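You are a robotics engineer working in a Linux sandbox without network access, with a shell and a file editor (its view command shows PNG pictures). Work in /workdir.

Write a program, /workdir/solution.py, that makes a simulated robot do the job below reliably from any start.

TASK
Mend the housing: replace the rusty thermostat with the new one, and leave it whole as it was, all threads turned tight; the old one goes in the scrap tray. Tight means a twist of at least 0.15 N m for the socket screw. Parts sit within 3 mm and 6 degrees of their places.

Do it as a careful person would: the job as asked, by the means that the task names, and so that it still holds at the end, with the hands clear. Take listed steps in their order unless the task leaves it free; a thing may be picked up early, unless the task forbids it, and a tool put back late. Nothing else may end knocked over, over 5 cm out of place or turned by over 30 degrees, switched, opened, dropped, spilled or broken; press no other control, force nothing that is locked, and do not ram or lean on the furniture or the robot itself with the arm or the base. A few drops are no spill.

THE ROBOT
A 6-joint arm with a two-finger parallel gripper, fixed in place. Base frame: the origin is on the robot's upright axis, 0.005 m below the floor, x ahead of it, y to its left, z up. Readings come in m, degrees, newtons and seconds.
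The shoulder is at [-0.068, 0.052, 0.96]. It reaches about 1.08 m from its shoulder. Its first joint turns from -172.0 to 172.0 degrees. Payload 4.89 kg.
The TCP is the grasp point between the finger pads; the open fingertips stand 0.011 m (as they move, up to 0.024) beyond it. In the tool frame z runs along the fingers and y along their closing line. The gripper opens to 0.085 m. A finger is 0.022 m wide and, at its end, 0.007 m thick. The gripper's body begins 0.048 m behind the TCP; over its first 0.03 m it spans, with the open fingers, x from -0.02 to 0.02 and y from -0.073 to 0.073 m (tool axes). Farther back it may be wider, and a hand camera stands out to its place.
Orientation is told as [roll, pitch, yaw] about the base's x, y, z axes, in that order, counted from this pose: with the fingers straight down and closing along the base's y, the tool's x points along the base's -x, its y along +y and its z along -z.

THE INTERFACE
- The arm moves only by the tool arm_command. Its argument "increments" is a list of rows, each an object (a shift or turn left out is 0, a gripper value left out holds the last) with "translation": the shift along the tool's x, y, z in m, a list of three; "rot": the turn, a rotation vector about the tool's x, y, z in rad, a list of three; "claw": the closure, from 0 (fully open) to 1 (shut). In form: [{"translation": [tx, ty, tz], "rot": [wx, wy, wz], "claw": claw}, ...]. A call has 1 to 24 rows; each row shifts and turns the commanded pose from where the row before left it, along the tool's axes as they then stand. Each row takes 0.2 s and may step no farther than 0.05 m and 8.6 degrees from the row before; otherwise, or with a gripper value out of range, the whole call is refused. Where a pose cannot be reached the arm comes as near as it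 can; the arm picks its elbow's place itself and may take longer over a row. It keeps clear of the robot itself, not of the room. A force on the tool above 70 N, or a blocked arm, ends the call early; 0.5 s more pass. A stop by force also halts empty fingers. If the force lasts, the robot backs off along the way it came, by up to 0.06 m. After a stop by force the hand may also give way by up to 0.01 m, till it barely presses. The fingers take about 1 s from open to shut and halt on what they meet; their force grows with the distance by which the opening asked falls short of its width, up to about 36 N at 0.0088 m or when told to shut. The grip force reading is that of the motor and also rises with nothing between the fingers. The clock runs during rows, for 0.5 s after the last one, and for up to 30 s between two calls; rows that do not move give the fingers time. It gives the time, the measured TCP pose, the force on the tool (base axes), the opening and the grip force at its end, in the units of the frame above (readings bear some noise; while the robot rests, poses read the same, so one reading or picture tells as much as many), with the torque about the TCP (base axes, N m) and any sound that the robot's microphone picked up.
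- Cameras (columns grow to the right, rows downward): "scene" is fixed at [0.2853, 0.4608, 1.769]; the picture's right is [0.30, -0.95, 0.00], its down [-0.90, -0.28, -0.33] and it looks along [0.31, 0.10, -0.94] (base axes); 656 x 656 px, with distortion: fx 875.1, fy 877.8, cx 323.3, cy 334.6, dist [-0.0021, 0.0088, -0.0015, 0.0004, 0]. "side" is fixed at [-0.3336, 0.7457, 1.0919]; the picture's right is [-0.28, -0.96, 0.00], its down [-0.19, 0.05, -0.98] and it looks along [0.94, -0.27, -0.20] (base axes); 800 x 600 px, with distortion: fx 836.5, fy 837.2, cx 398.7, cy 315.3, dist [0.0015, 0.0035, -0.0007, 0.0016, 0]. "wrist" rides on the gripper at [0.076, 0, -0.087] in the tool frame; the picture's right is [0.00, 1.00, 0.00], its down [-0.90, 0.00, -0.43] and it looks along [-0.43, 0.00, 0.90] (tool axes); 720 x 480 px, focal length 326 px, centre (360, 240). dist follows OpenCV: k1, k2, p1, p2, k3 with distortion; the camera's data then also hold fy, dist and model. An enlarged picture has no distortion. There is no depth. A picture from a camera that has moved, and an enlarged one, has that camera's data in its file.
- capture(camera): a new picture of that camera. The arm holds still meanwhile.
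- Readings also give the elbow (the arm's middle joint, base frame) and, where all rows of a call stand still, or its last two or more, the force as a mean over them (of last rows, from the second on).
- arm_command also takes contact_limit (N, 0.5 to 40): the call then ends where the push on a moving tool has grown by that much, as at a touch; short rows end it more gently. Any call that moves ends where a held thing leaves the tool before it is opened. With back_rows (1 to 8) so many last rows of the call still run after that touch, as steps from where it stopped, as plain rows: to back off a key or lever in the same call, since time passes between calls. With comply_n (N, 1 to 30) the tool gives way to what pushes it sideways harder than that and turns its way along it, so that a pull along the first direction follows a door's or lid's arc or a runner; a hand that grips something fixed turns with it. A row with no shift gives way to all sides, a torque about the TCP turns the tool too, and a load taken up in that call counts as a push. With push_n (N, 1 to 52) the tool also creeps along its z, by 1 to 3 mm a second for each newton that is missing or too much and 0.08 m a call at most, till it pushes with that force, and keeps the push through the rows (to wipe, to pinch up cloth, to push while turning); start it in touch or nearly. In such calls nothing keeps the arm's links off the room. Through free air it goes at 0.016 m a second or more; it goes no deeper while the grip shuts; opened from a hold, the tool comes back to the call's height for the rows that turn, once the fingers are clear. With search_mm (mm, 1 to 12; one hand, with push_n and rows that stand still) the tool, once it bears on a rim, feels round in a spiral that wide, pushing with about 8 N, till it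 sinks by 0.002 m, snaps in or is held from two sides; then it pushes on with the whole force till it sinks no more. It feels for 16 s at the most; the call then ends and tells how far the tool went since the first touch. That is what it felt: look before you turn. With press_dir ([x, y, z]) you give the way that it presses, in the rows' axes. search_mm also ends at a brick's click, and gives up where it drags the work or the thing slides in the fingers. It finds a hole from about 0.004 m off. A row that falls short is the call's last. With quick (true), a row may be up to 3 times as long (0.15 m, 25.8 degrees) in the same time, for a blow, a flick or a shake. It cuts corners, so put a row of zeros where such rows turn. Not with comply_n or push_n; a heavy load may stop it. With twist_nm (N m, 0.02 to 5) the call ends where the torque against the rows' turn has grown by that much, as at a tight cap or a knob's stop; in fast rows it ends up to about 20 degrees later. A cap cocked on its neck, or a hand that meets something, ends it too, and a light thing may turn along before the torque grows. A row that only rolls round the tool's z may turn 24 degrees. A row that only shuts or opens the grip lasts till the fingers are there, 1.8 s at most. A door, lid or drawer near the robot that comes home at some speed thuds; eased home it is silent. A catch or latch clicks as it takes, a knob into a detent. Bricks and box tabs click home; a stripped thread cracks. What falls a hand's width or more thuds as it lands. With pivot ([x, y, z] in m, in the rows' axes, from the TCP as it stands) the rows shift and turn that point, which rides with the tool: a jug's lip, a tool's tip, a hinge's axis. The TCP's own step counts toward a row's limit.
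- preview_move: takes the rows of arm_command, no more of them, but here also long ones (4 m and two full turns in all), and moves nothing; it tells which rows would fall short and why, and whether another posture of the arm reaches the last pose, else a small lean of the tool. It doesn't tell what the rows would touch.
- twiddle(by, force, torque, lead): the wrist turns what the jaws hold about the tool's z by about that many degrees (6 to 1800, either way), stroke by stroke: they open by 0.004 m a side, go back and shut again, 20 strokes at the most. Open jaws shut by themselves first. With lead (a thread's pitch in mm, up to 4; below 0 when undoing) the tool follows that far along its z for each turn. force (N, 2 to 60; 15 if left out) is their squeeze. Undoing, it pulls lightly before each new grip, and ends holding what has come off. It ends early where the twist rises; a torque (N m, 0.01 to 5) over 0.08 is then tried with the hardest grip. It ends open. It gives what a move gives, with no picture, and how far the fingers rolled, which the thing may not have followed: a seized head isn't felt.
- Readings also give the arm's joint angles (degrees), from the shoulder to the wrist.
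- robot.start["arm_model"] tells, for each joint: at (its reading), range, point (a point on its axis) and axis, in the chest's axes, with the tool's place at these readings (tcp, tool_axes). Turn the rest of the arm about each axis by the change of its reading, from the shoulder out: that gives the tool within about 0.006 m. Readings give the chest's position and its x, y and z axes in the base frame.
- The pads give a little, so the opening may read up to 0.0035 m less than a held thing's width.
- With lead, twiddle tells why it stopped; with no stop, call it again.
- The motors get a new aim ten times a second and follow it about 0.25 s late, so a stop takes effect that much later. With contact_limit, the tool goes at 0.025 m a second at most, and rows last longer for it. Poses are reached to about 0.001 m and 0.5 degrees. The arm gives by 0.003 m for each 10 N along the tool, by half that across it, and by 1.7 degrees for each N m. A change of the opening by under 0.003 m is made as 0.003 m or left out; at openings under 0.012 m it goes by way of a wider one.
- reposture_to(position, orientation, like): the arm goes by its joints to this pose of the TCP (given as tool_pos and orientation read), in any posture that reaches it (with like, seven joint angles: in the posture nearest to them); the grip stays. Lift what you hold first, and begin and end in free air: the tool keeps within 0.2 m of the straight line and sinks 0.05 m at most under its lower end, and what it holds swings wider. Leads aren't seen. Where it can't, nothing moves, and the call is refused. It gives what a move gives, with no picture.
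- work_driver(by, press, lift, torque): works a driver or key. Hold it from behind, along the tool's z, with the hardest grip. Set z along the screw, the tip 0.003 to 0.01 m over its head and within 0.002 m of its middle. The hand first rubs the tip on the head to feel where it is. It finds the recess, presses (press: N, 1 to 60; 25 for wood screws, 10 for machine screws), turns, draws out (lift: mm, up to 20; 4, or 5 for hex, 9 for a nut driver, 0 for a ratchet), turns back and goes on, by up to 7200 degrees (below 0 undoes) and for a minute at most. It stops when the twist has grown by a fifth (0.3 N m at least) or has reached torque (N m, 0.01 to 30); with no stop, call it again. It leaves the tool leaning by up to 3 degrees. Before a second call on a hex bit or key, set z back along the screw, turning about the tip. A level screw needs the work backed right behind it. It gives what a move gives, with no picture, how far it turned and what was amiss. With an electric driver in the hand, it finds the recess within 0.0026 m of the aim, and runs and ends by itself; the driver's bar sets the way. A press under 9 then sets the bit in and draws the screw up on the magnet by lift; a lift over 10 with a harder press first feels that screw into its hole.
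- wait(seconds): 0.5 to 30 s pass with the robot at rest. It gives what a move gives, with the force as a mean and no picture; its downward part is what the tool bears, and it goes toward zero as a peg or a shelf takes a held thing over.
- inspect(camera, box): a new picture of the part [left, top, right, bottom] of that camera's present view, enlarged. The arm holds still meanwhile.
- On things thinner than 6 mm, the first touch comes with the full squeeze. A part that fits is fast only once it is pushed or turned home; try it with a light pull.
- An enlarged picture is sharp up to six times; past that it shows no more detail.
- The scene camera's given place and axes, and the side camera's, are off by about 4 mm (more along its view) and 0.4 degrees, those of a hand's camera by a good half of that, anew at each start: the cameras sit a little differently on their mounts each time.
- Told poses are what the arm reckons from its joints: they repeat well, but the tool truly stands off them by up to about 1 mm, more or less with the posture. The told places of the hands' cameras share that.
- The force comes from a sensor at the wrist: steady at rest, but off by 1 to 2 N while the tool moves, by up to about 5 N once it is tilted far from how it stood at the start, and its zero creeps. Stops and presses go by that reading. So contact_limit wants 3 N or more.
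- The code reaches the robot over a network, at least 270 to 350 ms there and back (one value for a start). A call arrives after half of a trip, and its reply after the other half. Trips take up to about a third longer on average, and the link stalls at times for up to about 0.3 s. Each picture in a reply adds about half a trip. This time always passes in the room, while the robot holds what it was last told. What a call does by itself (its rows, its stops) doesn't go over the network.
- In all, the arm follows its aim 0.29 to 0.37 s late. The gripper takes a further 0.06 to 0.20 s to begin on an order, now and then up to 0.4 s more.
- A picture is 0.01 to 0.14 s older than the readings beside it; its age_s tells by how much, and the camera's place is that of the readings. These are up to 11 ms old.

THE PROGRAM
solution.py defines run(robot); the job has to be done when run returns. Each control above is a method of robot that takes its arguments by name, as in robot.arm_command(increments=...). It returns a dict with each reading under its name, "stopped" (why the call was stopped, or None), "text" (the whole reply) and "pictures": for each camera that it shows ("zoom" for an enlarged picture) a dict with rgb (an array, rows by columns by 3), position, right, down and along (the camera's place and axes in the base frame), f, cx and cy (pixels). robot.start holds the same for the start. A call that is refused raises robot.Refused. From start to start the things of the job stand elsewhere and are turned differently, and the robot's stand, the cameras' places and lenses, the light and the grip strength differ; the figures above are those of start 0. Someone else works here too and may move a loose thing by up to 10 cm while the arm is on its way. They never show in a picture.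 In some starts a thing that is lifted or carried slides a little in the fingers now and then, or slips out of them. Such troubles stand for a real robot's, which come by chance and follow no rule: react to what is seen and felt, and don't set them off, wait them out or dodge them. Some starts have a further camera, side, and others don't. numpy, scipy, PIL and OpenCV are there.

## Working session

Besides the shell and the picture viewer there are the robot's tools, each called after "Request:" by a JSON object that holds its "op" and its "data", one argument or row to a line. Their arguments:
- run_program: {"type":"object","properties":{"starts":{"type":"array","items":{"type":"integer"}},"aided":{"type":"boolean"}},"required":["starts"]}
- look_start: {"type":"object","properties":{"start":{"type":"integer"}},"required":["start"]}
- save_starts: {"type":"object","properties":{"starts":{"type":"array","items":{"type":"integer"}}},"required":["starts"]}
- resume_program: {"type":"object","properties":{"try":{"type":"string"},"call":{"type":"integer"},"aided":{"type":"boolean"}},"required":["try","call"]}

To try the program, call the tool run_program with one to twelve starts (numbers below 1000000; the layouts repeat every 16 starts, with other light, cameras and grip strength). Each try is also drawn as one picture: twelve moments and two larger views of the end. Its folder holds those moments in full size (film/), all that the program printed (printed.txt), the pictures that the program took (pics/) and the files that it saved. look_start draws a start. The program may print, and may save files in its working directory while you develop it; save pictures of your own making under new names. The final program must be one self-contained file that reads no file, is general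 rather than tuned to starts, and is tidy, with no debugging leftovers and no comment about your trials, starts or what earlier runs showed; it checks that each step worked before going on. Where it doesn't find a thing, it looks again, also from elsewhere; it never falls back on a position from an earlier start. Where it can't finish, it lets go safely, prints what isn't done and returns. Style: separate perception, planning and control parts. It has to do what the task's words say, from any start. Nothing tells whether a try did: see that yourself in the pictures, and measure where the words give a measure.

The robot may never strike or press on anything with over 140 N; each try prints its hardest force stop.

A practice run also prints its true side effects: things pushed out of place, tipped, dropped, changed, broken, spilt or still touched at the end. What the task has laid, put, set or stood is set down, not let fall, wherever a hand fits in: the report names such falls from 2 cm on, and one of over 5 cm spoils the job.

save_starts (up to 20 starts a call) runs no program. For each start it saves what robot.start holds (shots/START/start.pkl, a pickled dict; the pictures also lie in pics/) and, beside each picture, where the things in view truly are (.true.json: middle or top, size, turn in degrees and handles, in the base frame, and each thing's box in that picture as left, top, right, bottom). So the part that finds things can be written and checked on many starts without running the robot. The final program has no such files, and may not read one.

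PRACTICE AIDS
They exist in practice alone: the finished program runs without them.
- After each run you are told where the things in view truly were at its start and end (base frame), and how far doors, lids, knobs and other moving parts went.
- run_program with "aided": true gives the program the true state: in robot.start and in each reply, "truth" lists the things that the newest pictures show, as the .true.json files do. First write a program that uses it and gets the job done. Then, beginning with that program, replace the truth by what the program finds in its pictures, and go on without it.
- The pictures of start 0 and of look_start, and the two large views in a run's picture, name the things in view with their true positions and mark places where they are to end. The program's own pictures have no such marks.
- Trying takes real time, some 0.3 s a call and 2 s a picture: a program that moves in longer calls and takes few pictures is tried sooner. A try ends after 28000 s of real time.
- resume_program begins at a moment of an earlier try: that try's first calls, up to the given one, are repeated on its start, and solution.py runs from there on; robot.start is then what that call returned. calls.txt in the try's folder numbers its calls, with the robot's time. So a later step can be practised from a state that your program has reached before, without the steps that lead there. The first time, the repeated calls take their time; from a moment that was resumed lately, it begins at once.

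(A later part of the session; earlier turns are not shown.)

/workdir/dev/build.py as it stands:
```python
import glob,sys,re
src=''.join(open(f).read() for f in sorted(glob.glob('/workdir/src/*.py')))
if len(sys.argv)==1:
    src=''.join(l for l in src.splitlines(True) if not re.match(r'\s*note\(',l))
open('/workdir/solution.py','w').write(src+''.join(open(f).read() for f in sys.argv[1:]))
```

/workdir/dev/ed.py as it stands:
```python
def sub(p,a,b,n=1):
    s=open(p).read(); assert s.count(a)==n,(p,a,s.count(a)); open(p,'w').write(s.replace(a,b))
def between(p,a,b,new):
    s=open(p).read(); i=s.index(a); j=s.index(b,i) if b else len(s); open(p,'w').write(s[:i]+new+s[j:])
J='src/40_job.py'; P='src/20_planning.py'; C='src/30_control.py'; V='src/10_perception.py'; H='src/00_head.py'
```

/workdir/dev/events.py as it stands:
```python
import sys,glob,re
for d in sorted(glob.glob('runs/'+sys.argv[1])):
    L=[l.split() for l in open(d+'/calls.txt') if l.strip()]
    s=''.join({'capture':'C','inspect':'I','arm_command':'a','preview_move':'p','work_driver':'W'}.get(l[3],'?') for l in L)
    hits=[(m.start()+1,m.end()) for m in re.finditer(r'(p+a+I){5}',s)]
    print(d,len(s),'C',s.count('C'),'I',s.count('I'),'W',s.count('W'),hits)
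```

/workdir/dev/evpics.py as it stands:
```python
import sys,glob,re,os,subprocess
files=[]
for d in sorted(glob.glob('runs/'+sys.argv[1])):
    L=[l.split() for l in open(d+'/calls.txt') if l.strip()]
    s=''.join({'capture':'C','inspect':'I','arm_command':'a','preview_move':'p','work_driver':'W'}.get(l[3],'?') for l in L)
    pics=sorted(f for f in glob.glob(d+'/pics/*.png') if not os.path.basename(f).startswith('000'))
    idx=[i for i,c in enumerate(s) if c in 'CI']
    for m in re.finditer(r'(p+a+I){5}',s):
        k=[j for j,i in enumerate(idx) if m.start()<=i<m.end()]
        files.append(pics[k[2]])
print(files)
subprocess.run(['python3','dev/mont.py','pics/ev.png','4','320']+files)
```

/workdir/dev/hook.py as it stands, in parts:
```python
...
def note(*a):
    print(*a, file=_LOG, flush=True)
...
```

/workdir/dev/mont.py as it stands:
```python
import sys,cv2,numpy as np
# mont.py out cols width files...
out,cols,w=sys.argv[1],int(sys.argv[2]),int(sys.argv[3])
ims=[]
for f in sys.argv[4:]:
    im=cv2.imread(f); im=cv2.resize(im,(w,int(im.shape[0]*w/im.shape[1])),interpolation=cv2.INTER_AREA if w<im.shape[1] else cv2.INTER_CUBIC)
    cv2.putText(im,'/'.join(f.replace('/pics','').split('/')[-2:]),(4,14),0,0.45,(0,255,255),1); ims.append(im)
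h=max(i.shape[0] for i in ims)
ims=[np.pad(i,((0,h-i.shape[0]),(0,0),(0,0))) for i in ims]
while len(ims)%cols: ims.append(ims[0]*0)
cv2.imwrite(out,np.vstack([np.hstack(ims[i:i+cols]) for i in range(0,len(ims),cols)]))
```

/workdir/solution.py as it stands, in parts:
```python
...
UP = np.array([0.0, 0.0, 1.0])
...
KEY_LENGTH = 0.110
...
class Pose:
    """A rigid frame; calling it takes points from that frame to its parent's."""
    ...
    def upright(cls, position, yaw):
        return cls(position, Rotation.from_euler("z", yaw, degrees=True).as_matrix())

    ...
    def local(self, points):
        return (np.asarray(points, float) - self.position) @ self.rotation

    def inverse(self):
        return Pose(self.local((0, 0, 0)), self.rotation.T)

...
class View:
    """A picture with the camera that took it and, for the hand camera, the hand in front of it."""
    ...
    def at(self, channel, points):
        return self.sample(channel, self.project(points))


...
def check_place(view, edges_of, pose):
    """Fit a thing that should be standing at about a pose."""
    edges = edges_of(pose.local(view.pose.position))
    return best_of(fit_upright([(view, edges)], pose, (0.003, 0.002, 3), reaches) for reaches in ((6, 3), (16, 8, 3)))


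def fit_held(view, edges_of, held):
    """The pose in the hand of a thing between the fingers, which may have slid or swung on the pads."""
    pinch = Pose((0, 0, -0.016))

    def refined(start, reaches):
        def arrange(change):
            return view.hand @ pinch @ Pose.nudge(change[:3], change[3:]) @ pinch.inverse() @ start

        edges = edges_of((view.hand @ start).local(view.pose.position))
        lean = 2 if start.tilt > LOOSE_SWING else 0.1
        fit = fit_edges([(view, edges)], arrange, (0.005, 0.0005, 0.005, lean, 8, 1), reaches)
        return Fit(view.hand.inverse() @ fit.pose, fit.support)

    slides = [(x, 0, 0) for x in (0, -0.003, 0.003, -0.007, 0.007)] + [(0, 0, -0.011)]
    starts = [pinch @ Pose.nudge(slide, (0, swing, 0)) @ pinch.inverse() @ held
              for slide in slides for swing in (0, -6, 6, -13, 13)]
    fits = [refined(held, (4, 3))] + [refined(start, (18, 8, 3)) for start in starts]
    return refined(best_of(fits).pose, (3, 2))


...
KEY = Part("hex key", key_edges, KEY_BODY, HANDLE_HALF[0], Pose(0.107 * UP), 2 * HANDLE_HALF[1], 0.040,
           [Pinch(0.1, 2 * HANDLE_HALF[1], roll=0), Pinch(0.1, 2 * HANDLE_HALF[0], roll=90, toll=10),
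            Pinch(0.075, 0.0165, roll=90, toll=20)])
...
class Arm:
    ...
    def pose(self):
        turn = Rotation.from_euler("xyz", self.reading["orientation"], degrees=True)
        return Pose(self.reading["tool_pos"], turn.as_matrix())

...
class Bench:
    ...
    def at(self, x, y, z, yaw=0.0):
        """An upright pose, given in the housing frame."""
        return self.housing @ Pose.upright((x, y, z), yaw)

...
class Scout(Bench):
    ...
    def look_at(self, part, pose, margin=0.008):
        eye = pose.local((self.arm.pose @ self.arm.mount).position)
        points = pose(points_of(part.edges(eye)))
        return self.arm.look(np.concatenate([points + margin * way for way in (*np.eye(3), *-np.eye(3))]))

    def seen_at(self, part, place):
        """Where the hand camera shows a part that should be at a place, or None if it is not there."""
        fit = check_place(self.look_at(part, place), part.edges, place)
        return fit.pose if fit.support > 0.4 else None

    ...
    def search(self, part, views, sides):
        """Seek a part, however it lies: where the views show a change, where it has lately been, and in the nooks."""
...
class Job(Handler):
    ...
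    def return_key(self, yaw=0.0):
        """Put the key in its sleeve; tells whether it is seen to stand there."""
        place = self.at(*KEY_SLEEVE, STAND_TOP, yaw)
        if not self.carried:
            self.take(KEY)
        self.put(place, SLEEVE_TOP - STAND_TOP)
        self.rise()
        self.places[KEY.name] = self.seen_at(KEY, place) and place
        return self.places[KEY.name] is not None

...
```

Request:
{"op": "run_program", "data": {
  "starts": [160,161,162,163,164,165,166,167,168,169,170,171]
}}

```text
start 160: the program ran to its end; ended at 1176 s after 469 calls; force stops 0; side effects: none; picture: runs/059_start160/film.png
truly, at the start (base frame, m): new thermostat middle [0.675, 0.446, 0.759], turned -41.0 degrees; water outlet middle [0.66, 0.583, 0.825], turned -52.0 degrees; socket screw middle [0.631, 0.62, 0.796], turned -52.0 degrees; socket screw middle [0.69, 0.545, 0.796], turned -52.0 degrees; rusty thermostat middle [0.66, 0.583, 0.783], turned -52.0 degrees; scrap top [0.498, 0.706, 0.735], turned -34.0 degrees
truly, at the end (base frame, m): new thermostat middle [0.66, 0.583, 0.783], turned -52.0 degrees; water outlet middle [0.66, 0.583, 0.825], turned -52.0 degrees; socket screw middle [0.631, 0.62, 0.796], turned -109.0 degrees; socket screw middle [0.69, 0.545, 0.796], turned -112.0 degrees; rusty thermostat middle [0.494, 0.7, 0.763], turned -35.0 degrees; scrap top [0.498, 0.706, 0.735], turned -34.0 degrees; hex key middle [0.807, 0.42, 0.804], turned -52.0 degrees; scrap tray middle [0.498, 0.706, 0.748], turned -34.0 degrees; leaflet middle [0.86, 0.737, 0.863], turned -58.0 degrees
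Done.

start 161: the program ran to its end; ended at 1125 s after 465 calls; force stops 0; side effects: none; picture: runs/059_start161/film.png
truly, at the start (base frame, m): new thermostat middle [0.528, 0.585, 0.77], turned 42.0 degrees; water outlet middle [0.669, 0.618, 0.836], turned -52.0 degrees; socket screw middle [0.639, 0.656, 0.807], turned -52.0 degrees; socket screw middle [0.698, 0.58, 0.807], turned -52.0 degrees; rusty thermostat middle [0.669, 0.618, 0.794], turned -52.0 degrees; scrap top [0.479, 0.72, 0.746], turned -69.0 degrees; hex key middle [0.816, 0.455, 0.815], turned -52.0 degrees
truly, at the end (base frame, m): new thermostat middle [0.669, 0.618, 0.794], turned 129.0 degrees; water outlet middle [0.669, 0.618, 0.836], turned -52.0 degrees; socket screw middle [0.639, 0.656, 0.807], turned -84.0 degrees; socket screw middle [0.698, 0.58, 0.807], turned -86.0 degrees; rusty thermostat middle [0.474, 0.715, 0.774], turned -34.0 degrees; scrap top [0.479, 0.72, 0.746], turned -69.0 degrees; hex key middle [0.816, 0.453, 0.815], turned -52.0 degrees; scrap tray middle [0.479, 0.72, 0.759], turned -69.0 degrees; leaflet middle [0.813, 0.837, 0.874], turned -65.0 degrees
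Done.

start 162: the program ran to its end; ended at 1060 s after 436 calls; force stops 0; side effects: none; picture: runs/059_start162/film.png
truly, at the start (base frame, m): new thermostat middle [0.395, 0.596, 0.77], turned 148.0 degrees; water outlet middle [0.476, 0.677, 0.836], turned -40.0 degrees; socket screw middle [0.439, 0.708, 0.807], turned -40.0 degrees; socket screw middle [0.513, 0.646, 0.807], turned -40.0 degrees; rusty thermostat middle [0.476, 0.677, 0.794], turned -40.0 degrees; scrap top [0.287, 0.831, 0.746], turned -26.0 degrees; scrap tray middle [0.287, 0.831, 0.759], turned -26.0 degrees
truly, at the end (base frame, m): new thermostat middle [0.476, 0.677, 0.794], turned 140.0 degrees; water outlet middle [0.476, 0.677, 0.836], turned -40.0 degrees; socket screw middle [0.439, 0.708, 0.807], turned -99.0 degrees; socket screw middle [0.513, 0.646, 0.807], turned -35.0 degrees; rusty thermostat middle [0.282, 0.825, 0.774], turned -19.0 degrees; scrap top [0.287, 0.831, 0.746], turned -26.0 degrees; hex key middle [0.653, 0.548, 0.815], turned -40.0 degrees; scrap tray middle [0.287, 0.831, 0.759], turned -26.0 degrees; leaflet middle [0.622, 0.901, 0.874], turned -50.0 degrees
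Done.

start 163: the program ran to its end; ended at 1096 s after 442 calls; force stops 0; side effects: none; picture: runs/059_start163/film.png
truly, at the start (base frame, m): new thermostat middle [0.545, 0.538, 0.77], turned -20.0 degrees; water outlet middle [0.561, 0.647, 0.835], turned -46.0 degrees; socket screw middle [0.528, 0.681, 0.806], turned -46.0 degrees; socket screw middle [0.594, 0.612, 0.806], turned -46.0 degrees; rusty thermostat middle [0.561, 0.647, 0.794], turned -46.0 degrees; scrap top [0.387, 0.727, 0.745], turned -24.0 degrees; scrap tray middle [0.387, 0.727, 0.759], turned -24.0 degrees
truly, at the end (base frame, m): new thermostat middle [0.561, 0.647, 0.794], turned -46.0 degrees; water outlet middle [0.561, 0.647, 0.835], turned -46.0 degrees; socket screw middle [0.528, 0.681, 0.806], turned -74.0 degrees; socket screw middle [0.594, 0.612, 0.806], turned -103.0 degrees; rusty thermostat middle [0.381, 0.722, 0.774], turned -28.0 degrees; scrap top [0.387, 0.727, 0.745], turned -24.0 degrees; hex key middle [0.723, 0.5, 0.814], turned -46.0 degrees; scrap tray middle [0.387, 0.727, 0.759], turned -24.0 degrees; leaflet middle [0.65, 0.892, 0.874], turned -63.0 degrees
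Done.

start 164: the program ran to its end; ended at 1086 s after 439 calls; force stops 0; side effects: none; picture: runs/059_start164/film.png
truly, at the start (base frame, m): new thermostat middle [0.495, 0.503, 0.76], turned 59.0 degrees; water outlet middle [0.533, 0.608, 0.826], turned -46.0 degrees; socket screw middle [0.5, 0.643, 0.797], turned -46.0 degrees; socket screw middle [0.566, 0.574, 0.797], turned -46.0 degrees; rusty thermostat middle [0.533, 0.608, 0.784], turned -46.0 degrees; scrap top [0.339, 0.745, 0.736], turned -79.0 degrees; scrap tray middle [0.339, 0.745, 0.749], turned -79.0 degrees; hex key middle [0.695, 0.46, 0.805], turned -46.0 degrees
truly, at the end (base frame, m): new thermostat middle [0.533, 0.608, 0.784], turned 134.0 degrees; water outlet middle [0.532, 0.608, 0.826], turned -46.0 degrees; socket screw middle [0.5, 0.643, 0.797], turned -78.0 degrees; socket screw middle [0.566, 0.574, 0.797], turned -80.0 degrees; rusty thermostat middle [0.334, 0.738, 0.764], turned -25.0 degrees; scrap top [0.339, 0.745, 0.736], turned -79.0 degrees; hex key middle [0.695, 0.461, 0.805], turned -47.0 degrees; scrap tray middle [0.339, 0.745, 0.749], turned -79.0 degrees; leaflet middle [0.634, 0.88, 0.864], turned -33.0 degrees
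Done.

start 165: the program ran to its end; ended at 1362 s after 535 calls; force stops 0; side effects: none; picture: runs/059_start165/film.png
truly, at the start (base frame, m): new thermostat middle [0.553, 0.583, 0.768], turned -50.0 degrees; water outlet middle [0.62, 0.647, 0.833], turned -47.0 degrees; socket screw middle [0.587, 0.682, 0.804], turned -47.0 degrees; socket screw middle [0.652, 0.612, 0.804], turned -47.0 degrees; rusty thermostat middle [0.62, 0.647, 0.792], turned -47.0 degrees; scrap top [0.535, 0.791, 0.743], turned -38.0 degrees
truly, at the end (base frame, m): new thermostat middle [0.62, 0.647, 0.792], turned -47.0 degrees; water outlet middle [0.62, 0.646, 0.833], turned -47.0 degrees; socket screw middle [0.587, 0.682, 0.804], turned -74.0 degrees; socket screw middle [0.652, 0.612, 0.804], turned -78.0 degrees; rusty thermostat middle [0.528, 0.785, 0.772], turned 145.0 degrees; scrap top [0.535, 0.791, 0.743], turned -38.0 degrees; hex key middle [0.779, 0.496, 0.812], turned -48.0 degrees; scrap tray middle [0.535, 0.791, 0.757], turned -38.0 degrees; leaflet middle [0.864, 0.797, 0.872], turned -60.0 degrees
Done.

start 166: the program ran to its end; ended at 1134 s after 468 calls; force stops 0; side effects: none; picture: runs/059_start166/film.png
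truly, at the start (base frame, m): new thermostat middle [0.449, 0.563, 0.763], turned 110.0 degrees; water outlet middle [0.424, 0.729, 0.828], turned -42.0 degrees; socket screw middle [0.388, 0.761, 0.799], turned -42.0 degrees; socket screw middle [0.46, 0.697, 0.799], turned -42.0 degrees; rusty thermostat middle [0.424, 0.729, 0.787], turned -42.0 degrees; scrap top [0.262, 0.885, 0.738], turned -57.0 degrees
truly, at the end (base frame, m): new thermostat middle [0.424, 0.729, 0.787], turned 138.0 degrees; water outlet middle [0.424, 0.729, 0.828], turned -42.0 degrees; socket screw middle [0.388, 0.761, 0.799], turned -42.0 degrees; socket screw middle [0.46, 0.697, 0.799], turned -85.0 degrees; rusty thermostat middle [0.259, 0.878, 0.767], turned -17.0 degrees; scrap top [0.262, 0.885, 0.738], turned -57.0 degrees; hex key middle [0.597, 0.595, 0.807], turned -42.0 degrees; scrap tray middle [0.262, 0.885, 0.752], turned -57.0 degrees; leaflet middle [0.584, 0.988, 0.867], turned -59.0 degrees
Done.

start 167: the program ran to its end; ended at 1138 s after 500 calls; force stops 0; side effects: none; picture: runs/059_start167/film.png
truly, at the start (base frame, m): new thermostat middle [0.365, 0.74, 0.761], turned 125.0 degrees; water outlet middle [0.512, 0.673, 0.826], turned -49.0 degrees; socket screw middle [0.48, 0.71, 0.797], turned -49.0 degrees; socket screw middle [0.543, 0.637, 0.797], turned -49.0 degrees; rusty thermostat middle [0.512, 0.673, 0.785], turned -49.0 degrees; scrap top [0.414, 0.9, 0.736], turned -34.0 degrees; hex key middle [0.666, 0.517, 0.805], turned -49.0 degrees
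truly, at the end (base frame, m): new thermostat middle [0.512, 0.673, 0.785], turned 131.0 degrees; water outlet middle [0.512, 0.673, 0.826], turned -49.0 degrees; socket screw middle [0.48, 0.71, 0.797], turned -90.0 degrees; socket screw middle [0.543, 0.637, 0.797], turned -89.0 degrees; rusty thermostat middle [0.413, 0.906, 0.765], turned 70.0 degrees; scrap top [0.414, 0.9, 0.736], turned -34.0 degrees; hex key middle [0.666, 0.517, 0.805], turned -49.0 degrees; leaflet middle [0.723, 0.74, 0.865], turned -38.0 degrees; scrap tray middle [0.414, 0.9, 0.75], turned -34.0 degrees
Done.

start 168: the program ran to its end; ended at 1091 s after 449 calls; force stops 0; side effects: none; picture: runs/059_start168/film.png
truly, at the start (base frame, m): new thermostat middle [0.381, 0.559, 0.766], turned -85.0 degrees; water outlet middle [0.48, 0.621, 0.831], turned -47.0 degrees; socket screw middle [0.448, 0.657, 0.802], turned -47.0 degrees; socket screw middle [0.512, 0.586, 0.802], turned -47.0 degrees; rusty thermostat middle [0.48, 0.621, 0.79], turned -47.0 degrees; scrap top [0.306, 0.765, 0.741], turned -41.0 degrees; hex key middle [0.639, 0.47, 0.81], turned -47.0 degrees
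truly, at the end (base frame, m): new thermostat middle [0.481, 0.621, 0.79], turned -48.0 degrees; water outlet middle [0.48, 0.621, 0.831], turned -47.0 degrees; socket screw middle [0.448, 0.657, 0.802], turned -92.0 degrees; socket screw middle [0.512, 0.586, 0.802], turned -79.0 degrees; rusty thermostat middle [0.304, 0.759, 0.77], turned -22.0 degrees; scrap top [0.306, 0.765, 0.741], turned -41.0 degrees; hex key middle [0.639, 0.47, 0.81], turned -48.0 degrees; scrap tray middle [0.306, 0.765, 0.755], turned -41.0 degrees; leaflet middle [0.66, 0.844, 0.87], turned -62.0 degrees
Done.

start 169: the program ran to its end; ended at 1096 s after 437 calls; force stops 0; side effects: none; picture: runs/059_start169/film.png
truly, at the start (base frame, m): new thermostat middle [0.474, 0.558, 0.77], turned -17.0 degrees; water outlet middle [0.469, 0.698, 0.835], turned -43.0 degrees; socket screw middle [0.434, 0.731, 0.806], turned -43.0 degrees; socket screw middle [0.504, 0.666, 0.806], turned -43.0 degrees; rusty thermostat middle [0.469, 0.698, 0.794], turned -43.0 degrees; scrap top [0.353, 0.83, 0.745], turned -31.0 degrees; hex key middle [0.64, 0.561, 0.814], turned -43.0 degrees
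truly, at the end (base frame, m): new thermostat middle [0.469, 0.698, 0.794], turned -42.0 degrees; water outlet middle [0.469, 0.699, 0.835], turned -43.0 degrees; socket screw middle [0.434, 0.731, 0.806], turned -86.0 degrees; socket screw middle [0.504, 0.666, 0.806], turned -104.0 degrees; rusty thermostat middle [0.348, 0.823, 0.774], turned -23.0 degrees; scrap top [0.353, 0.83, 0.745], turned -31.0 degrees; hex key middle [0.639, 0.563, 0.814], turned -43.0 degrees; scrap tray middle [0.353, 0.83, 0.759], turned -31.0 degrees; leaflet middle [0.676, 0.809, 0.874], turned -38.0 degrees
Done.

start 170: the program ran to its end; ended at 1229 s after 504 calls; force stops 0; side effects: none; picture: runs/059_start170/film.png
truly, at the start (base frame, m): new thermostat middle [0.521, 0.447, 0.763], turned 52.0 degrees; water outlet middle [0.474, 0.633, 0.829], turned -41.0 degrees; socket screw middle [0.438, 0.665, 0.8], turned -41.0 degrees; socket screw middle [0.51, 0.602, 0.8], turned -41.0 degrees; rusty thermostat middle [0.474, 0.633, 0.787], turned -41.0 degrees; scrap top [0.293, 0.691, 0.739], turned -12.0 degrees; scrap tray middle [0.293, 0.691, 0.752], turned -12.0 degrees
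truly, at the end (base frame, m): new thermostat middle [0.475, 0.633, 0.787], turned 139.0 degrees; water outlet middle [0.474, 0.633, 0.829], turned -41.0 degrees; socket screw middle [0.438, 0.665, 0.8], turned -99.0 degrees; socket screw middle [0.51, 0.602, 0.8], turned -89.0 degrees; rusty thermostat middle [0.289, 0.686, 0.767], turned -23.0 degrees; scrap top [0.293, 0.691, 0.739], turned -12.0 degrees; hex key middle [0.649, 0.501, 0.808], turned 139.0 degrees; scrap tray middle [0.293, 0.691, 0.752], turned -12.0 degrees; leaflet middle [0.655, 0.786, 0.867], turned -32.0 degrees
Done.

start 171: the program ran to its end; ended at 1057 s after 440 calls; force stops 0; side effects: none; picture: runs/059_start171/film.png
truly, at the start (base frame, m): new thermostat middle [0.345, 0.57, 0.764], turned 178.0 degrees; water outlet middle [0.398, 0.708, 0.83], turned -44.0 degrees; socket screw middle [0.363, 0.741, 0.801], turned -44.0 degrees; socket screw middle [0.432, 0.674, 0.801], turned -44.0 degrees; rusty thermostat middle [0.398, 0.708, 0.789], turned -44.0 degrees; scrap top [0.182, 0.866, 0.74], turned -43.0 degrees
truly, at the end (base frame, m): new thermostat middle [0.397, 0.708, 0.789], turned 136.0 degrees; water outlet middle [0.397, 0.708, 0.83], turned -44.0 degrees; socket screw middle [0.363, 0.741, 0.801], turned -87.0 degrees; socket screw middle [0.432, 0.674, 0.801], turned -40.0 degrees; rusty thermostat middle [0.183, 0.859, 0.768], turned -12.0 degrees; scrap top [0.182, 0.866, 0.74], turned -43.0 degrees; hex key middle [0.565, 0.566, 0.809], turned -44.0 degrees; scrap tray middle [0.182, 0.866, 0.753], turned -43.0 degrees; leaflet middle [0.531, 0.981, 0.869], turned -46.0 degrees
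Done.
```

```bash
cd /workdir && python3 dev/events.py '059_*'; python3 dev/evpics.py '059_*'; grep -n -i "twist_nm\|work_driver" runs/059_start170/calls.txt | cut -c1-260; tail -3 runs/059_start170/calls.txt | cut -c1-200
```

```text
runs/059_start160 469 C 39 I 51 W 2 []
runs/059_start161 465 C 42 I 47 W 2 []
runs/059_start162 436 C 39 I 42 W 2 []
runs/059_start163 442 C 39 I 44 W 2 []
runs/059_start164 439 C 39 I 42 W 2 []
runs/059_start165 535 C 42 I 64 W 2 [(299, 313), (314, 329), (330, 345), (346, 361)]
runs/059_start166 468 C 39 I 47 W 2 []
runs/059_start167 500 C 45 I 43 W 2 []
runs/059_start168 449 C 39 I 43 W 2 []
runs/059_start169 437 C 39 I 43 W 2 []
runs/059_start170 504 C 42 I 58 W 2 [(449, 463), (464, 479)]
runs/059_start171 440 C 39 I 41 W 2 []
['runs/059_start165/pics/353_zoom.png', 'runs/059_start165/pics/371_zoom.png', 'runs/059_start165/pics/388_zoom.png', 'runs/059_start165/pics/405_zoom.png', 'runs/059_start170/pics/512_zoom.png', 'runs/059_start170/pics/529_zoom.png']
411:411 1036.8 s work_driver
424:424 1076.9 s work_driver
502 1225.2 s inspect
503 1225.8 s preview_move
504 1229.2 s arm_command
```

View /workdir/runs/059_start170/film.png

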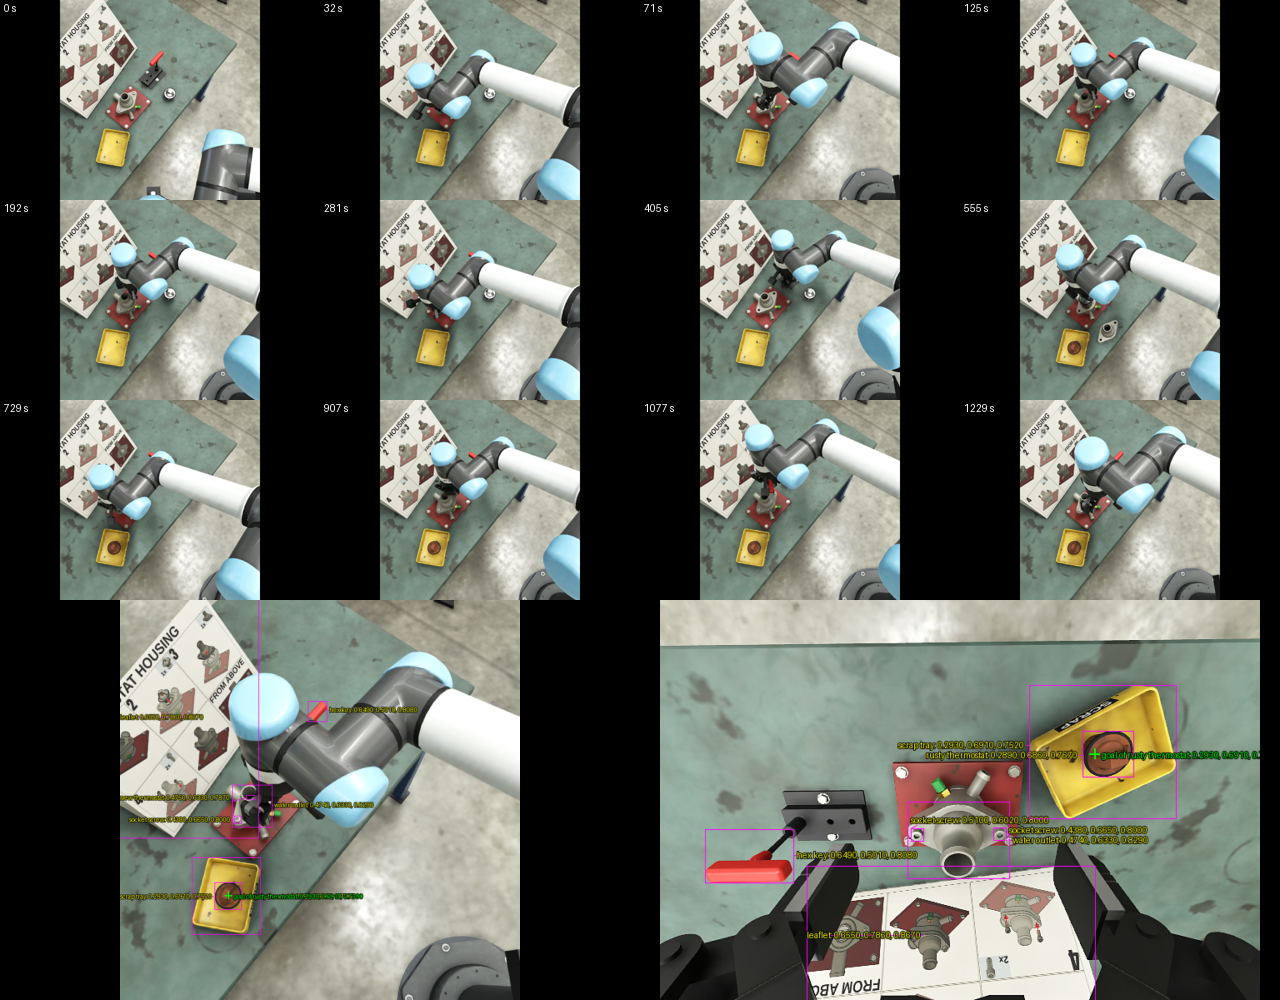

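View /workdir/pics/ev.png

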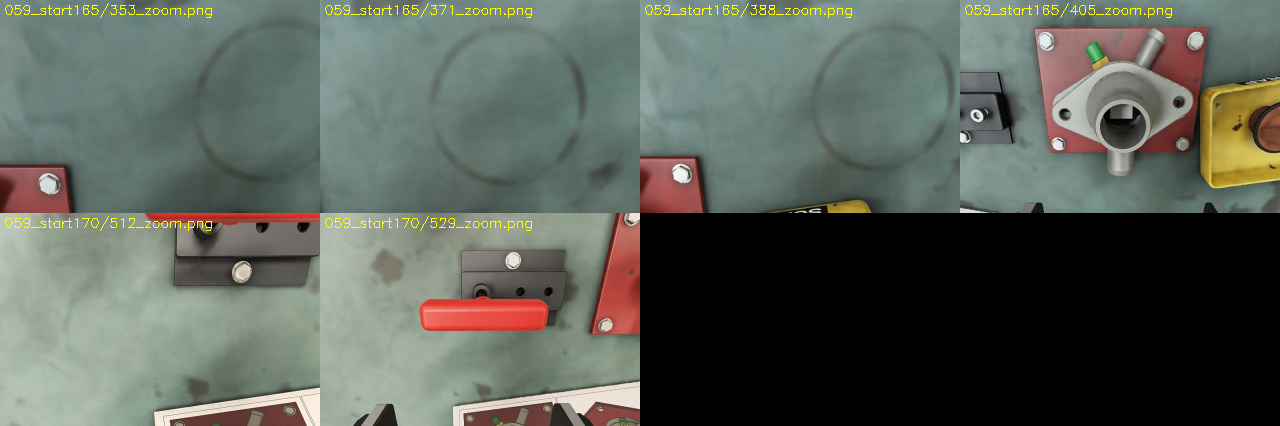

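```bash
cd /workdir && cat dev/events.py; for s in 161 167 162; do echo $s; awk '{print substr($4,1,1)}' runs/059_start$s/calls.txt | tr -d '\n' | sed 's/p//g; s/a\+/./g'; echo; done; grep -v "s arm_command$\|preview_move$\|inspect$\|capture$" runs/059_start167/calls.txt | head
```

```text
import sys,glob,re
for d in sorted(glob.glob('runs/'+sys.argv[1])):
    L=[l.split() for l in open(d+'/calls.txt') if l.strip()]
    s=''.join({'capture':'C','inspect':'I','arm_command':'a','preview_move':'p','work_driver':'W'}.get(l[3],'?') for l in L)
    hits=[(m.start()+1,m.end()) for m in re.finditer(r'(p+a+I){5}',s)]
    print(d,len(s),'C',s.count('C'),'I',s.count('I'),'W',s.count('W'),hits)
161
cc.c.i.i.i.i.c.c.c.i.c.c.c.i.i.i.c.c.c.i.i.c.c.c.i.i.i.c.c.c.i.i.i.iii.c.c.c.c.c.c.c.c.c.i.i.c.c.c.i.i.i.i.i.c.c.c.i.i.i.i.c.c.c.i.i.i.i.c.c.c.i.i.i.i.c.c.c.i.i.iw.i.iw.i.i.i.i.
167
cc.c.i.i.i.i.c.c.c.i.c.c.c.i.i.c.c.c.i.i.c.c.c.i.i.i.c.c.c.i.i.i.c.c.c.c.c.c.c.c.c.i.i.c.c.c.i.i.c.c.c.i.i.i.i.i.c.c.c.i.i.i.i.i.c.c.c.i.i.i.c.c.c.i.i.i.c.c.c.i.i.iw.i.iw.i.i.i.
162
cc.c.i.i.i.i.c.c.c.i.c.c.c.i.i.c.c.c.i.i.c.c.c.i.i.i.c.c.c.i.i.i.i.i.c.c.c.c.c.c.c.c.c.i.i.i.i.i.c.c.c.i.i.i.i.c.c.c.i.ii.i.i.c.c.c.i.i.i.c.c.c.i.i.iw.i.iw.i.i.i.
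472 1075.2 s work_driver
483 1108.3 s work_driver
```

```bash
cd /workdir && sed -n '424,450p' runs/059_start170/calls.txt | awk '{printf "%s:%s:%s ", $1,$2,substr($4,1,3)}'; echo; ls runs/059_start170/pics | awk -F_ '$1>=470 && $1<=500' | tr '\n' ' '; python3 - <<'E'
import glob,cv2,numpy as np,os
fs=[f for f in sorted(glob.glob('runs/059_start170/pics/*.png')) if 462<=int(os.path.basename(f).split('_')[0])<=495 and ('zoom' in f or 'wrist' in f)]
ims=[]
for f in fs[:12]:
    im=cv2.resize(cv2.imread(f),(320,240)); cv2.putText(im,os.path.basename(f),(4,16),0,0.5,(0,255,255)); ims.append(im)
while len(ims)%4: ims.append(np.zeros_like(ims[0]))
cv2.imwrite('pics/k170.png',np.vstack([np.hstack(ims[i:i+4]) for i in range(0,len(ims),4)]))
E
```

```text
424:1076.9:wor 425:1078.5:arm 426:1079.8:arm 427:1081.6:arm 428:1082.0:pre 429:1086.7:arm 430:1087.1:ins 431:1089.3:arm 432:1089.7:ins 433:1094.9:arm 434:1098.5:arm 435:1100.6:arm 436:1100.9:pre 437:1101.3:pre 438:1102.9:arm 439:1103.2:ins 440:1103.8:pre 441:1107.2:arm 442:1107.6:cap 443:1108.1:pre 444:1110.1:arm 445:1110.5:cap 446:1111.1:pre 447:1114.0:arm 448:1114.4:cap 449:1116.6:pre 450:1120.2:arm 
472_zoom.json 472_zoom.png 475_zoom.json 475_zoom.png 477_zoom.json 477_zoom.png 485_zoom.json 485_zoom.png 487_zoom.json 487_zoom.png 494_zoom.json 494_zoom.png 497_wrist.json 497_wrist.png 500_wrist.json 500_wrist.png 
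```

View /workdir/pics/k170.png

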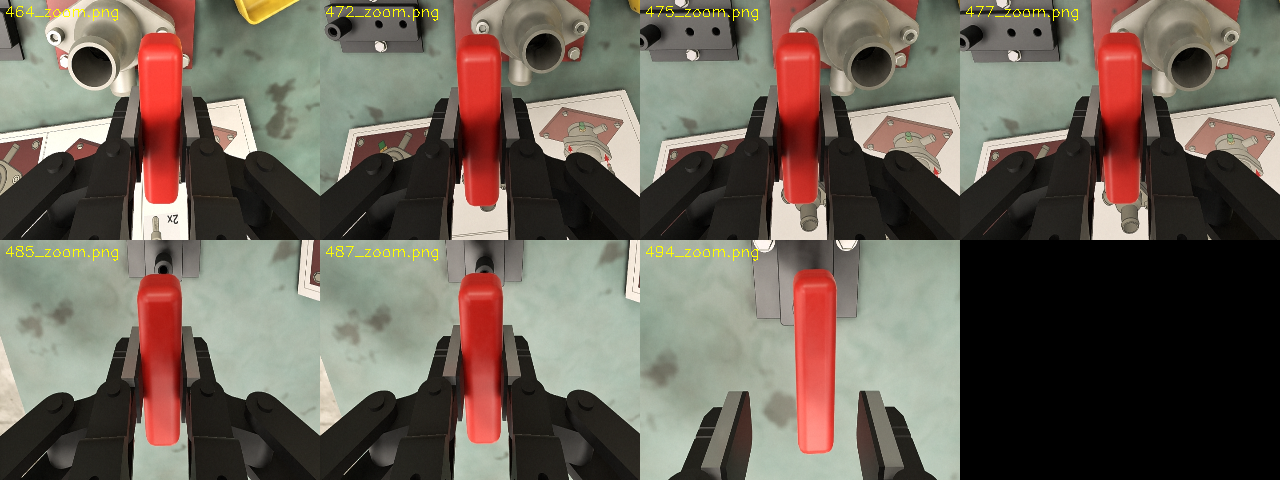

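```bash
cd /workdir && grep -n "def key_edges" -A22 src/10_perception.py; grep -n "^def fit_upright" -A14 src/10_perception.py; grep -n "^def fit_edges" -A48 src/10_perception.py; grep -n "^class View" -A32 src/10_perception.py; cat runs/059_start170/pics/494_zoom.json | tr -d ' \n'
```

```text
159:def key_edges(eye):
160-    """The key's handle, a rounded bar, and its shaft as the eye sees them; its tip is the origin."""
161-    signs = np.array([(x, y, z) for x in (1, -1) for y in (1, -1) for z in (1, -1)])
162-    core = signs * np.subtract(HANDLE_HALF, HANDLE_ROUNDING) + (KEY_LENGTH - HANDLE_HALF[2]) * UP
163-    seen = Rotation.align_vectors([UP], [eye - core.mean(0)])[0].apply(core - eye)
164-    ring = core[cv2.convexHull((seen[:, :2] / -seen[:, 2:]).astype(np.float32), returnPoints=False)[:, 0]]
165-    edges = []
166-    for start, end in zip(ring, np.roll(ring, -1, 0)):
167-        length = np.linalg.norm(end - start)
168-        out = np.cross(end - start, eye - start)
169-        lift = np.cross(out, end - start) * HANDLE_ROUNDING ** 2 / (out @ out)
170-        out = lift + out / np.linalg.norm(out) * np.sqrt(max(HANDLE_ROUNDING ** 2 - lift @ lift, 0))
171-        edges.append(segment(start + out, end + out, "red", 1, 40 if length > 0.03 else 12))
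172-    if not hidden_by(KEY_BODY.solids[-1], 0.035 * UP[None], eye, 0.002)[0]:
173-        edges += flank_edges(eye, 0.0032, 0.002, 0.035, -1, 10)
174-    return edges
175-
176-
177-def match_edge(view, pose, edge, reach):
178-    """Seek the edge across its expected course: pixels found, normals, and which of them count."""
179-    pixels = view.project(pose(edge.points))
180-    along = view.project(pose(edge.points + 1e-4 * edge.tangents)) - pixels
181-    along /= np.linalg.norm(along, axis=1, keepdims=True) + 1e-12
225:def fit_upright(sightings, guess, spread, reaches):
226-    """Refine the place of an upright thing; spread is that across, in height and in yaw."""
227-    def arrange(change):
228-        return guess @ Pose.upright(change[:3], change[3])
229-
230-    return fit_edges(sightings, arrange, (spread[0], *spread), reaches)
231-
232-
233-def blobs(mask, least, closing=5):
234-    """The outlines of the patches in a mask, the largest first."""
235-    mask = cv2.morphologyEx(mask.astype(np.uint8), cv2.MORPH_CLOSE, np.ones((closing, closing), np.uint8))
236-    outlines, _ = cv2.findContours(mask, cv2.RETR_EXTERNAL, cv2.CHAIN_APPROX_NONE)
237-    return [o[:, 0].astype(float) for o in sorted(outlines, key=cv2.contourArea, reverse=True)
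238-            if cv2.contourArea(o) >= least]
239-
196:def fit_edges(sightings, arrange, spread, reaches):
197-    """Lay model edges on pictures.
198-
199-    sightings: pairs of a view and the edges that it should show.  arrange: gives the model's pose
200-    for a vector of corrections, whose likely sizes are in spread.  reaches: search widths in pixels.
201-    """
202-    spread = np.array(spread, float)
203-    clouds = [points_of(edges) for _, edges in sightings]
204-
205-    def misses(scaled):
206-        pose = arrange(scaled * spread)
207-        return np.concatenate([((view.project(pose(cloud)) - pixels) * normals).sum(1)[found]
208-                               for (view, _), cloud, (pixels, normals, found) in zip(sightings, clouds, matches)])
209-
210-    def costs(scaled):
211-        miss = misses(scaled)
212-        return np.concatenate([np.sign(miss) * softness * np.sqrt(np.log1p((miss / softness) ** 2)), scaled])
213-
214-    best = np.zeros(len(spread))
215-    for reach in reaches:
216-        pose, softness = arrange(best * spread), reach / 4
217-        matches = [[np.concatenate(part) for part in zip(*(match_edge(view, pose, edge, reach) for edge in edges))]
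218-                   for view, edges in sightings]
219-        best = least_squares(costs, best, method="lm", max_nfev=12 * len(best) + 12).x
220-    pose = arrange(best * spread)
221-    shown = sum(view.shows(pose(cloud)).sum() for (view, _), cloud in zip(sightings, clouds))
222-    return Fit(pose, (np.abs(misses(best)) < 1.3).sum() / max(shown, 0.5 * sum(map(len, clouds))))
223-
224-
225-def fit_upright(sightings, guess, spread, reaches):
226-    """Refine the place of an upright thing; spread is that across, in height and in yaw."""
227-    def arrange(change):
228-        return guess @ Pose.upright(change[:3], change[3])
229-
230-    return fit_edges(sightings, arrange, (spread[0], *spread), reaches)
231-
232-
233-def blobs(mask, least, closing=5):
234-    """The outlines of the patches in a mask, the largest first."""
235-    mask = cv2.morphologyEx(mask.astype(np.uint8), cv2.MORPH_CLOSE, np.ones((closing, closing), np.uint8))
236-    outlines, _ = cv2.findContours(mask, cv2.RETR_EXTERNAL, cv2.CHAIN_APPROX_NONE)
237-    return [o[:, 0].astype(float) for o in sorted(outlines, key=cv2.contourArea, reverse=True)
238-            if cv2.contourArea(o) >= least]
239-
240-
241-def bounding_box(points):
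242-    """Middle, side lengths and yaw of the smallest level rectangle round some points."""
243-    middle, sides, yaw = cv2.minAreaRect((points[:, :2] * 1000).astype(np.float32))
244-    return np.array([*np.divide(middle, 1000), points[0, 2]]), np.divide(sides, 1000), yaw
5:class View:
6-    """A picture with the camera that took it and, for the hand camera, the hand in front of it."""
7-
8-    def __init__(self, picture, mount_error=Pose(), hand=None, opening=FULL_OPENING, shrink=1):
9-        self.picture, self.mount_error, self.hand, self.opening = picture, mount_error, hand, opening
10-        u, _, v = np.linalg.svd(np.column_stack([picture[k] for k in ("right", "down", "along")]))
11-        self.told = Pose(picture["position"], u @ v)
12-        self.pose = self.told @ mount_error
13-        self.focal = np.array([picture["f"], picture.get("fy", picture["f"])], float) / shrink
14-        self.centre = np.array([picture["cx"], picture["cy"]], float) / shrink - 0.5
15-        rgb = cv2.resize(np.asarray(picture["rgb"], np.float32), None, None, 1 / shrink, 1 / shrink, cv2.INTER_AREA)
16-        if picture.get("dist") is not None:
17-            matrix = np.diag([*self.focal, 1.0])
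18-            matrix[:2, 2] = self.centre
19-            rgb = cv2.undistort(rgb, matrix, np.asarray(picture["dist"], float))
20-        self.size = np.array(rgb.shape[1::-1])
21-        self.colours = cv2.GaussianBlur(rgb, (0, 0), 0.8)
22-        red, green, blue = cv2.split(self.colours)
23-        light = (red + green + blue) / 3
24-        self.channels = {
25-            "light": light,
26-            "green": green,
27-            "red": red - green,
28-            "redness": (red - green) / (light + 20),
29-            "yellowness": (np.minimum(red, green) - blue) / (light + 20),
30-        }
31-
32-    def coarser(self, point, pixel):
33-        """The view, shrunk till a pixel has about that size at the point."""
34-        shrink = round(pixel * self.focal[0] / np.linalg.norm(point - self.pose.position))
35-        return View(self.picture, self.mount_error, self.hand, self.opening, max(shrink, 1))
36-
37-    def project(self, points):
{"position":[0.5912,0.5514,0.9966],"right":[0.6665,0.7455,-0.0021],"down":[0.674,-0.6014,0.4291],"along":[0.3186,-0.2874,-0.9032],"f":760.8,"cx":379.8,"cy":223.7,"age_s":0.084}
```

```bash
cd /workdir && cat > dev/t_kv.py <<'E'
import sys,glob,json; sys.path.insert(0,'.')
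from solution import *
np.set_printoptions(precision=2, suppress=True, linewidth=200)
def load(f):
    d=json.load(open(f[:-4]+'.json')); d['rgb']=cv2.imread(f)[...,::-1]; return View(d)
mount=Pose((-0.076,0,0.087), np.column_stack([(0,1,0),(0.903,0,0.429),(0.429,0,-0.903)]))
fs=['runs/059_start170/pics/494_zoom.png']+[sorted(glob.glob(d+'/pics/*zoom.png'))[-1] for d in sorted(glob.glob('runs/059_*'))]
for f in fs:
    v=load(f); hand=v.told@mount.inverse()
    place=Pose.upright(hand.position-(0.175-0.018)*UP, hand.yaw)
    out=[]
    for dx,dy in ((0,0),(3,0),(-3,0),(0,3),(0,-3)):
        fit=check_place(v,key_edges,place@Pose((dx/1000,dy/1000,0))); out.append(fit.support)
        if dx==dy==0: off=place.local(fit.pose.position)*1000
    ridge=np.linspace((-0.028,0,KEY_LENGTH),(0.028,0,KEY_LENGTH),20)
    print(f[9:17],f[-12:-9],np.array(out),off,'redness',np.percentile(v.at('redness',place(ridge)),[0,20,50]))
E
python3 dev/t_kv.py
```

```text
start170 494 [0.91 0.92 0.91 0.93 0.19] [-2.05  2.91  3.69] redness [0.53 0.63 0.92]
start160 524 [1. 1. 1. 1. 1.] [-0.37  0.4   4.2 ] redness [0.75 0.8  1.  ]
start161 518 [0.88 0.88 0.63 0.12 0.9 ] [ 4.4  -2.55 -1.42] redness [0.71 0.77 0.94]
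start162 489 [0.98 0.99 0.75 0.11 1.  ] [ 1.14 -2.62  1.04] redness [0.75 0.79 1.07]
start163 496 [1. 1. 1. 1. 1.] [-1.17 -0.59  5.01] redness [0.61 0.71 0.97]
start164 493 [1.   1.   1.   1.   0.37] [ 0.9   0.82 -4.39] redness [0.29 0.35 0.75]
start165 592 [1.   1.   0.66 1.   0.09] [ 1.3   3.6  -1.75] redness [0.62 0.63 0.87]
start166 523 [1. 1. 1. 1. 1.] [0.41 0.07 2.03] redness [0.69 0.77 0.99]
start167 553 [1. 1. 1. 1. 1.] [ 1.87  0.8  -3.12] redness [0.7  0.73 0.88]
start168 503 [1. 1. 1. 1. 1.] [ 1.77  0.53 -0.55] redness [0.74 0.81 1.03]
start169 489 [0.86 0.74 0.91 0.86 0.36] [-6.34  1.02  4.68] redness [0.64 0.75 1.08]
start170 559 [1.   0.97 1.   0.36 1.  ] [-3.25 -1.1   4.25] redness [0.51 0.61 0.97]
start171 493 [1.   0.91 1.   1.   1.  ] [-3.12 -0.08  6.77] redness [0.71 0.79 1.01]
```

```bash
cd /workdir && python3 - <<'E'
exec(open('dev/ed.py').read())
sub(V, "def fit_held(view, edges_of, held):", '''def shows_key(view, place):
    """Whether the red handle shows all along where it would be if the key stood at a place, leaning or not."""
    ridge = np.linspace((-0.028, 0, KEY_LENGTH), (0.028, 0, KEY_LENGTH), 20)
    return (view.at("redness", place(ridge)) > 0.2).mean() > 0.8


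def fit_held(view, edges_of, held):''')
sub(J, "        self.places[KEY.name] = self.seen_at(KEY, place) and place\n",
       "        self.places[KEY.name] = place if shows_key(self.look_at(KEY, place), place) else None\n")
E
python3 dev/build.py && grep -c "note(" solution.py; awk 'length>120' solution.py; python3 -c "import solution"; rm -rf src_v9; cp -r src src_v9; cp solution.py dev/solution_v9.py
python3 - <<'E'
import ast,re
s=open('/workdir/solution.py').read(); t=ast.parse(s)
names=set()
for n in ast.walk(t):
    if isinstance(n,(ast.FunctionDef,ast.ClassDef)): names.add(n.name)
for n in t.body:
    if isinstance(n,ast.Assign):
        for x in n.targets:
            if isinstance(x,ast.Name): names.add(x.id)
    if isinstance(n,(ast.Import,ast.ImportFrom)):
        names|={a.asname or a.name for a in n.names}
print('unused',[n for n in names if len(re.findall(r'\b'+n+r'\b',s))<2 and not n.startswith('__')])
print([l for l in s.splitlines() if re.search(r'print\(|open\(|truth|pickle|imwrite|TODO',l)])
E
grep -n "^ *#" solution.py | grep -v "====\|# ----" | cut -c1-150
```

```text
0
unused []
['            print(f"Stopped: {trouble}.  Not done: {\'; \'.join(name for name, _ in steps[index:])}.")', '    print("Done.")']
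18:# Shapes of the parts and of the hand
69:# A part that has swung this far on the pads may hang by a corner, free to lean sideways too.
220:# Perception
283:# An edge runs anticlockwise seen from above.  Its sign tells whether the channel is higher (1)
284:# or lower (-1) on the inner side, or either (0); in that case it may name several channels.
768:# Planning
770:# Poses of the hand have z up along the fingers and y along their closing line; the camera
771:# stands out toward -x.  A part's origin is at its foot, and its grip is the hand's pose there.
774:# A part's mimics are solids, in the housing frame, round the fixed things that look like it.
776:# A place on a part's axis where it can be pinched.  The closing line is rolled about that axis
777:# (None where any roll will do) and slanted toward it.  The less sure a pinch, the higher its toll.
802:# Sides from which to view a spot: the hand's yaw, and how far it stands back.
805:# Places where the housing or the stand hides a small part from the view spots.
1072:# Control
1219:# The job
```

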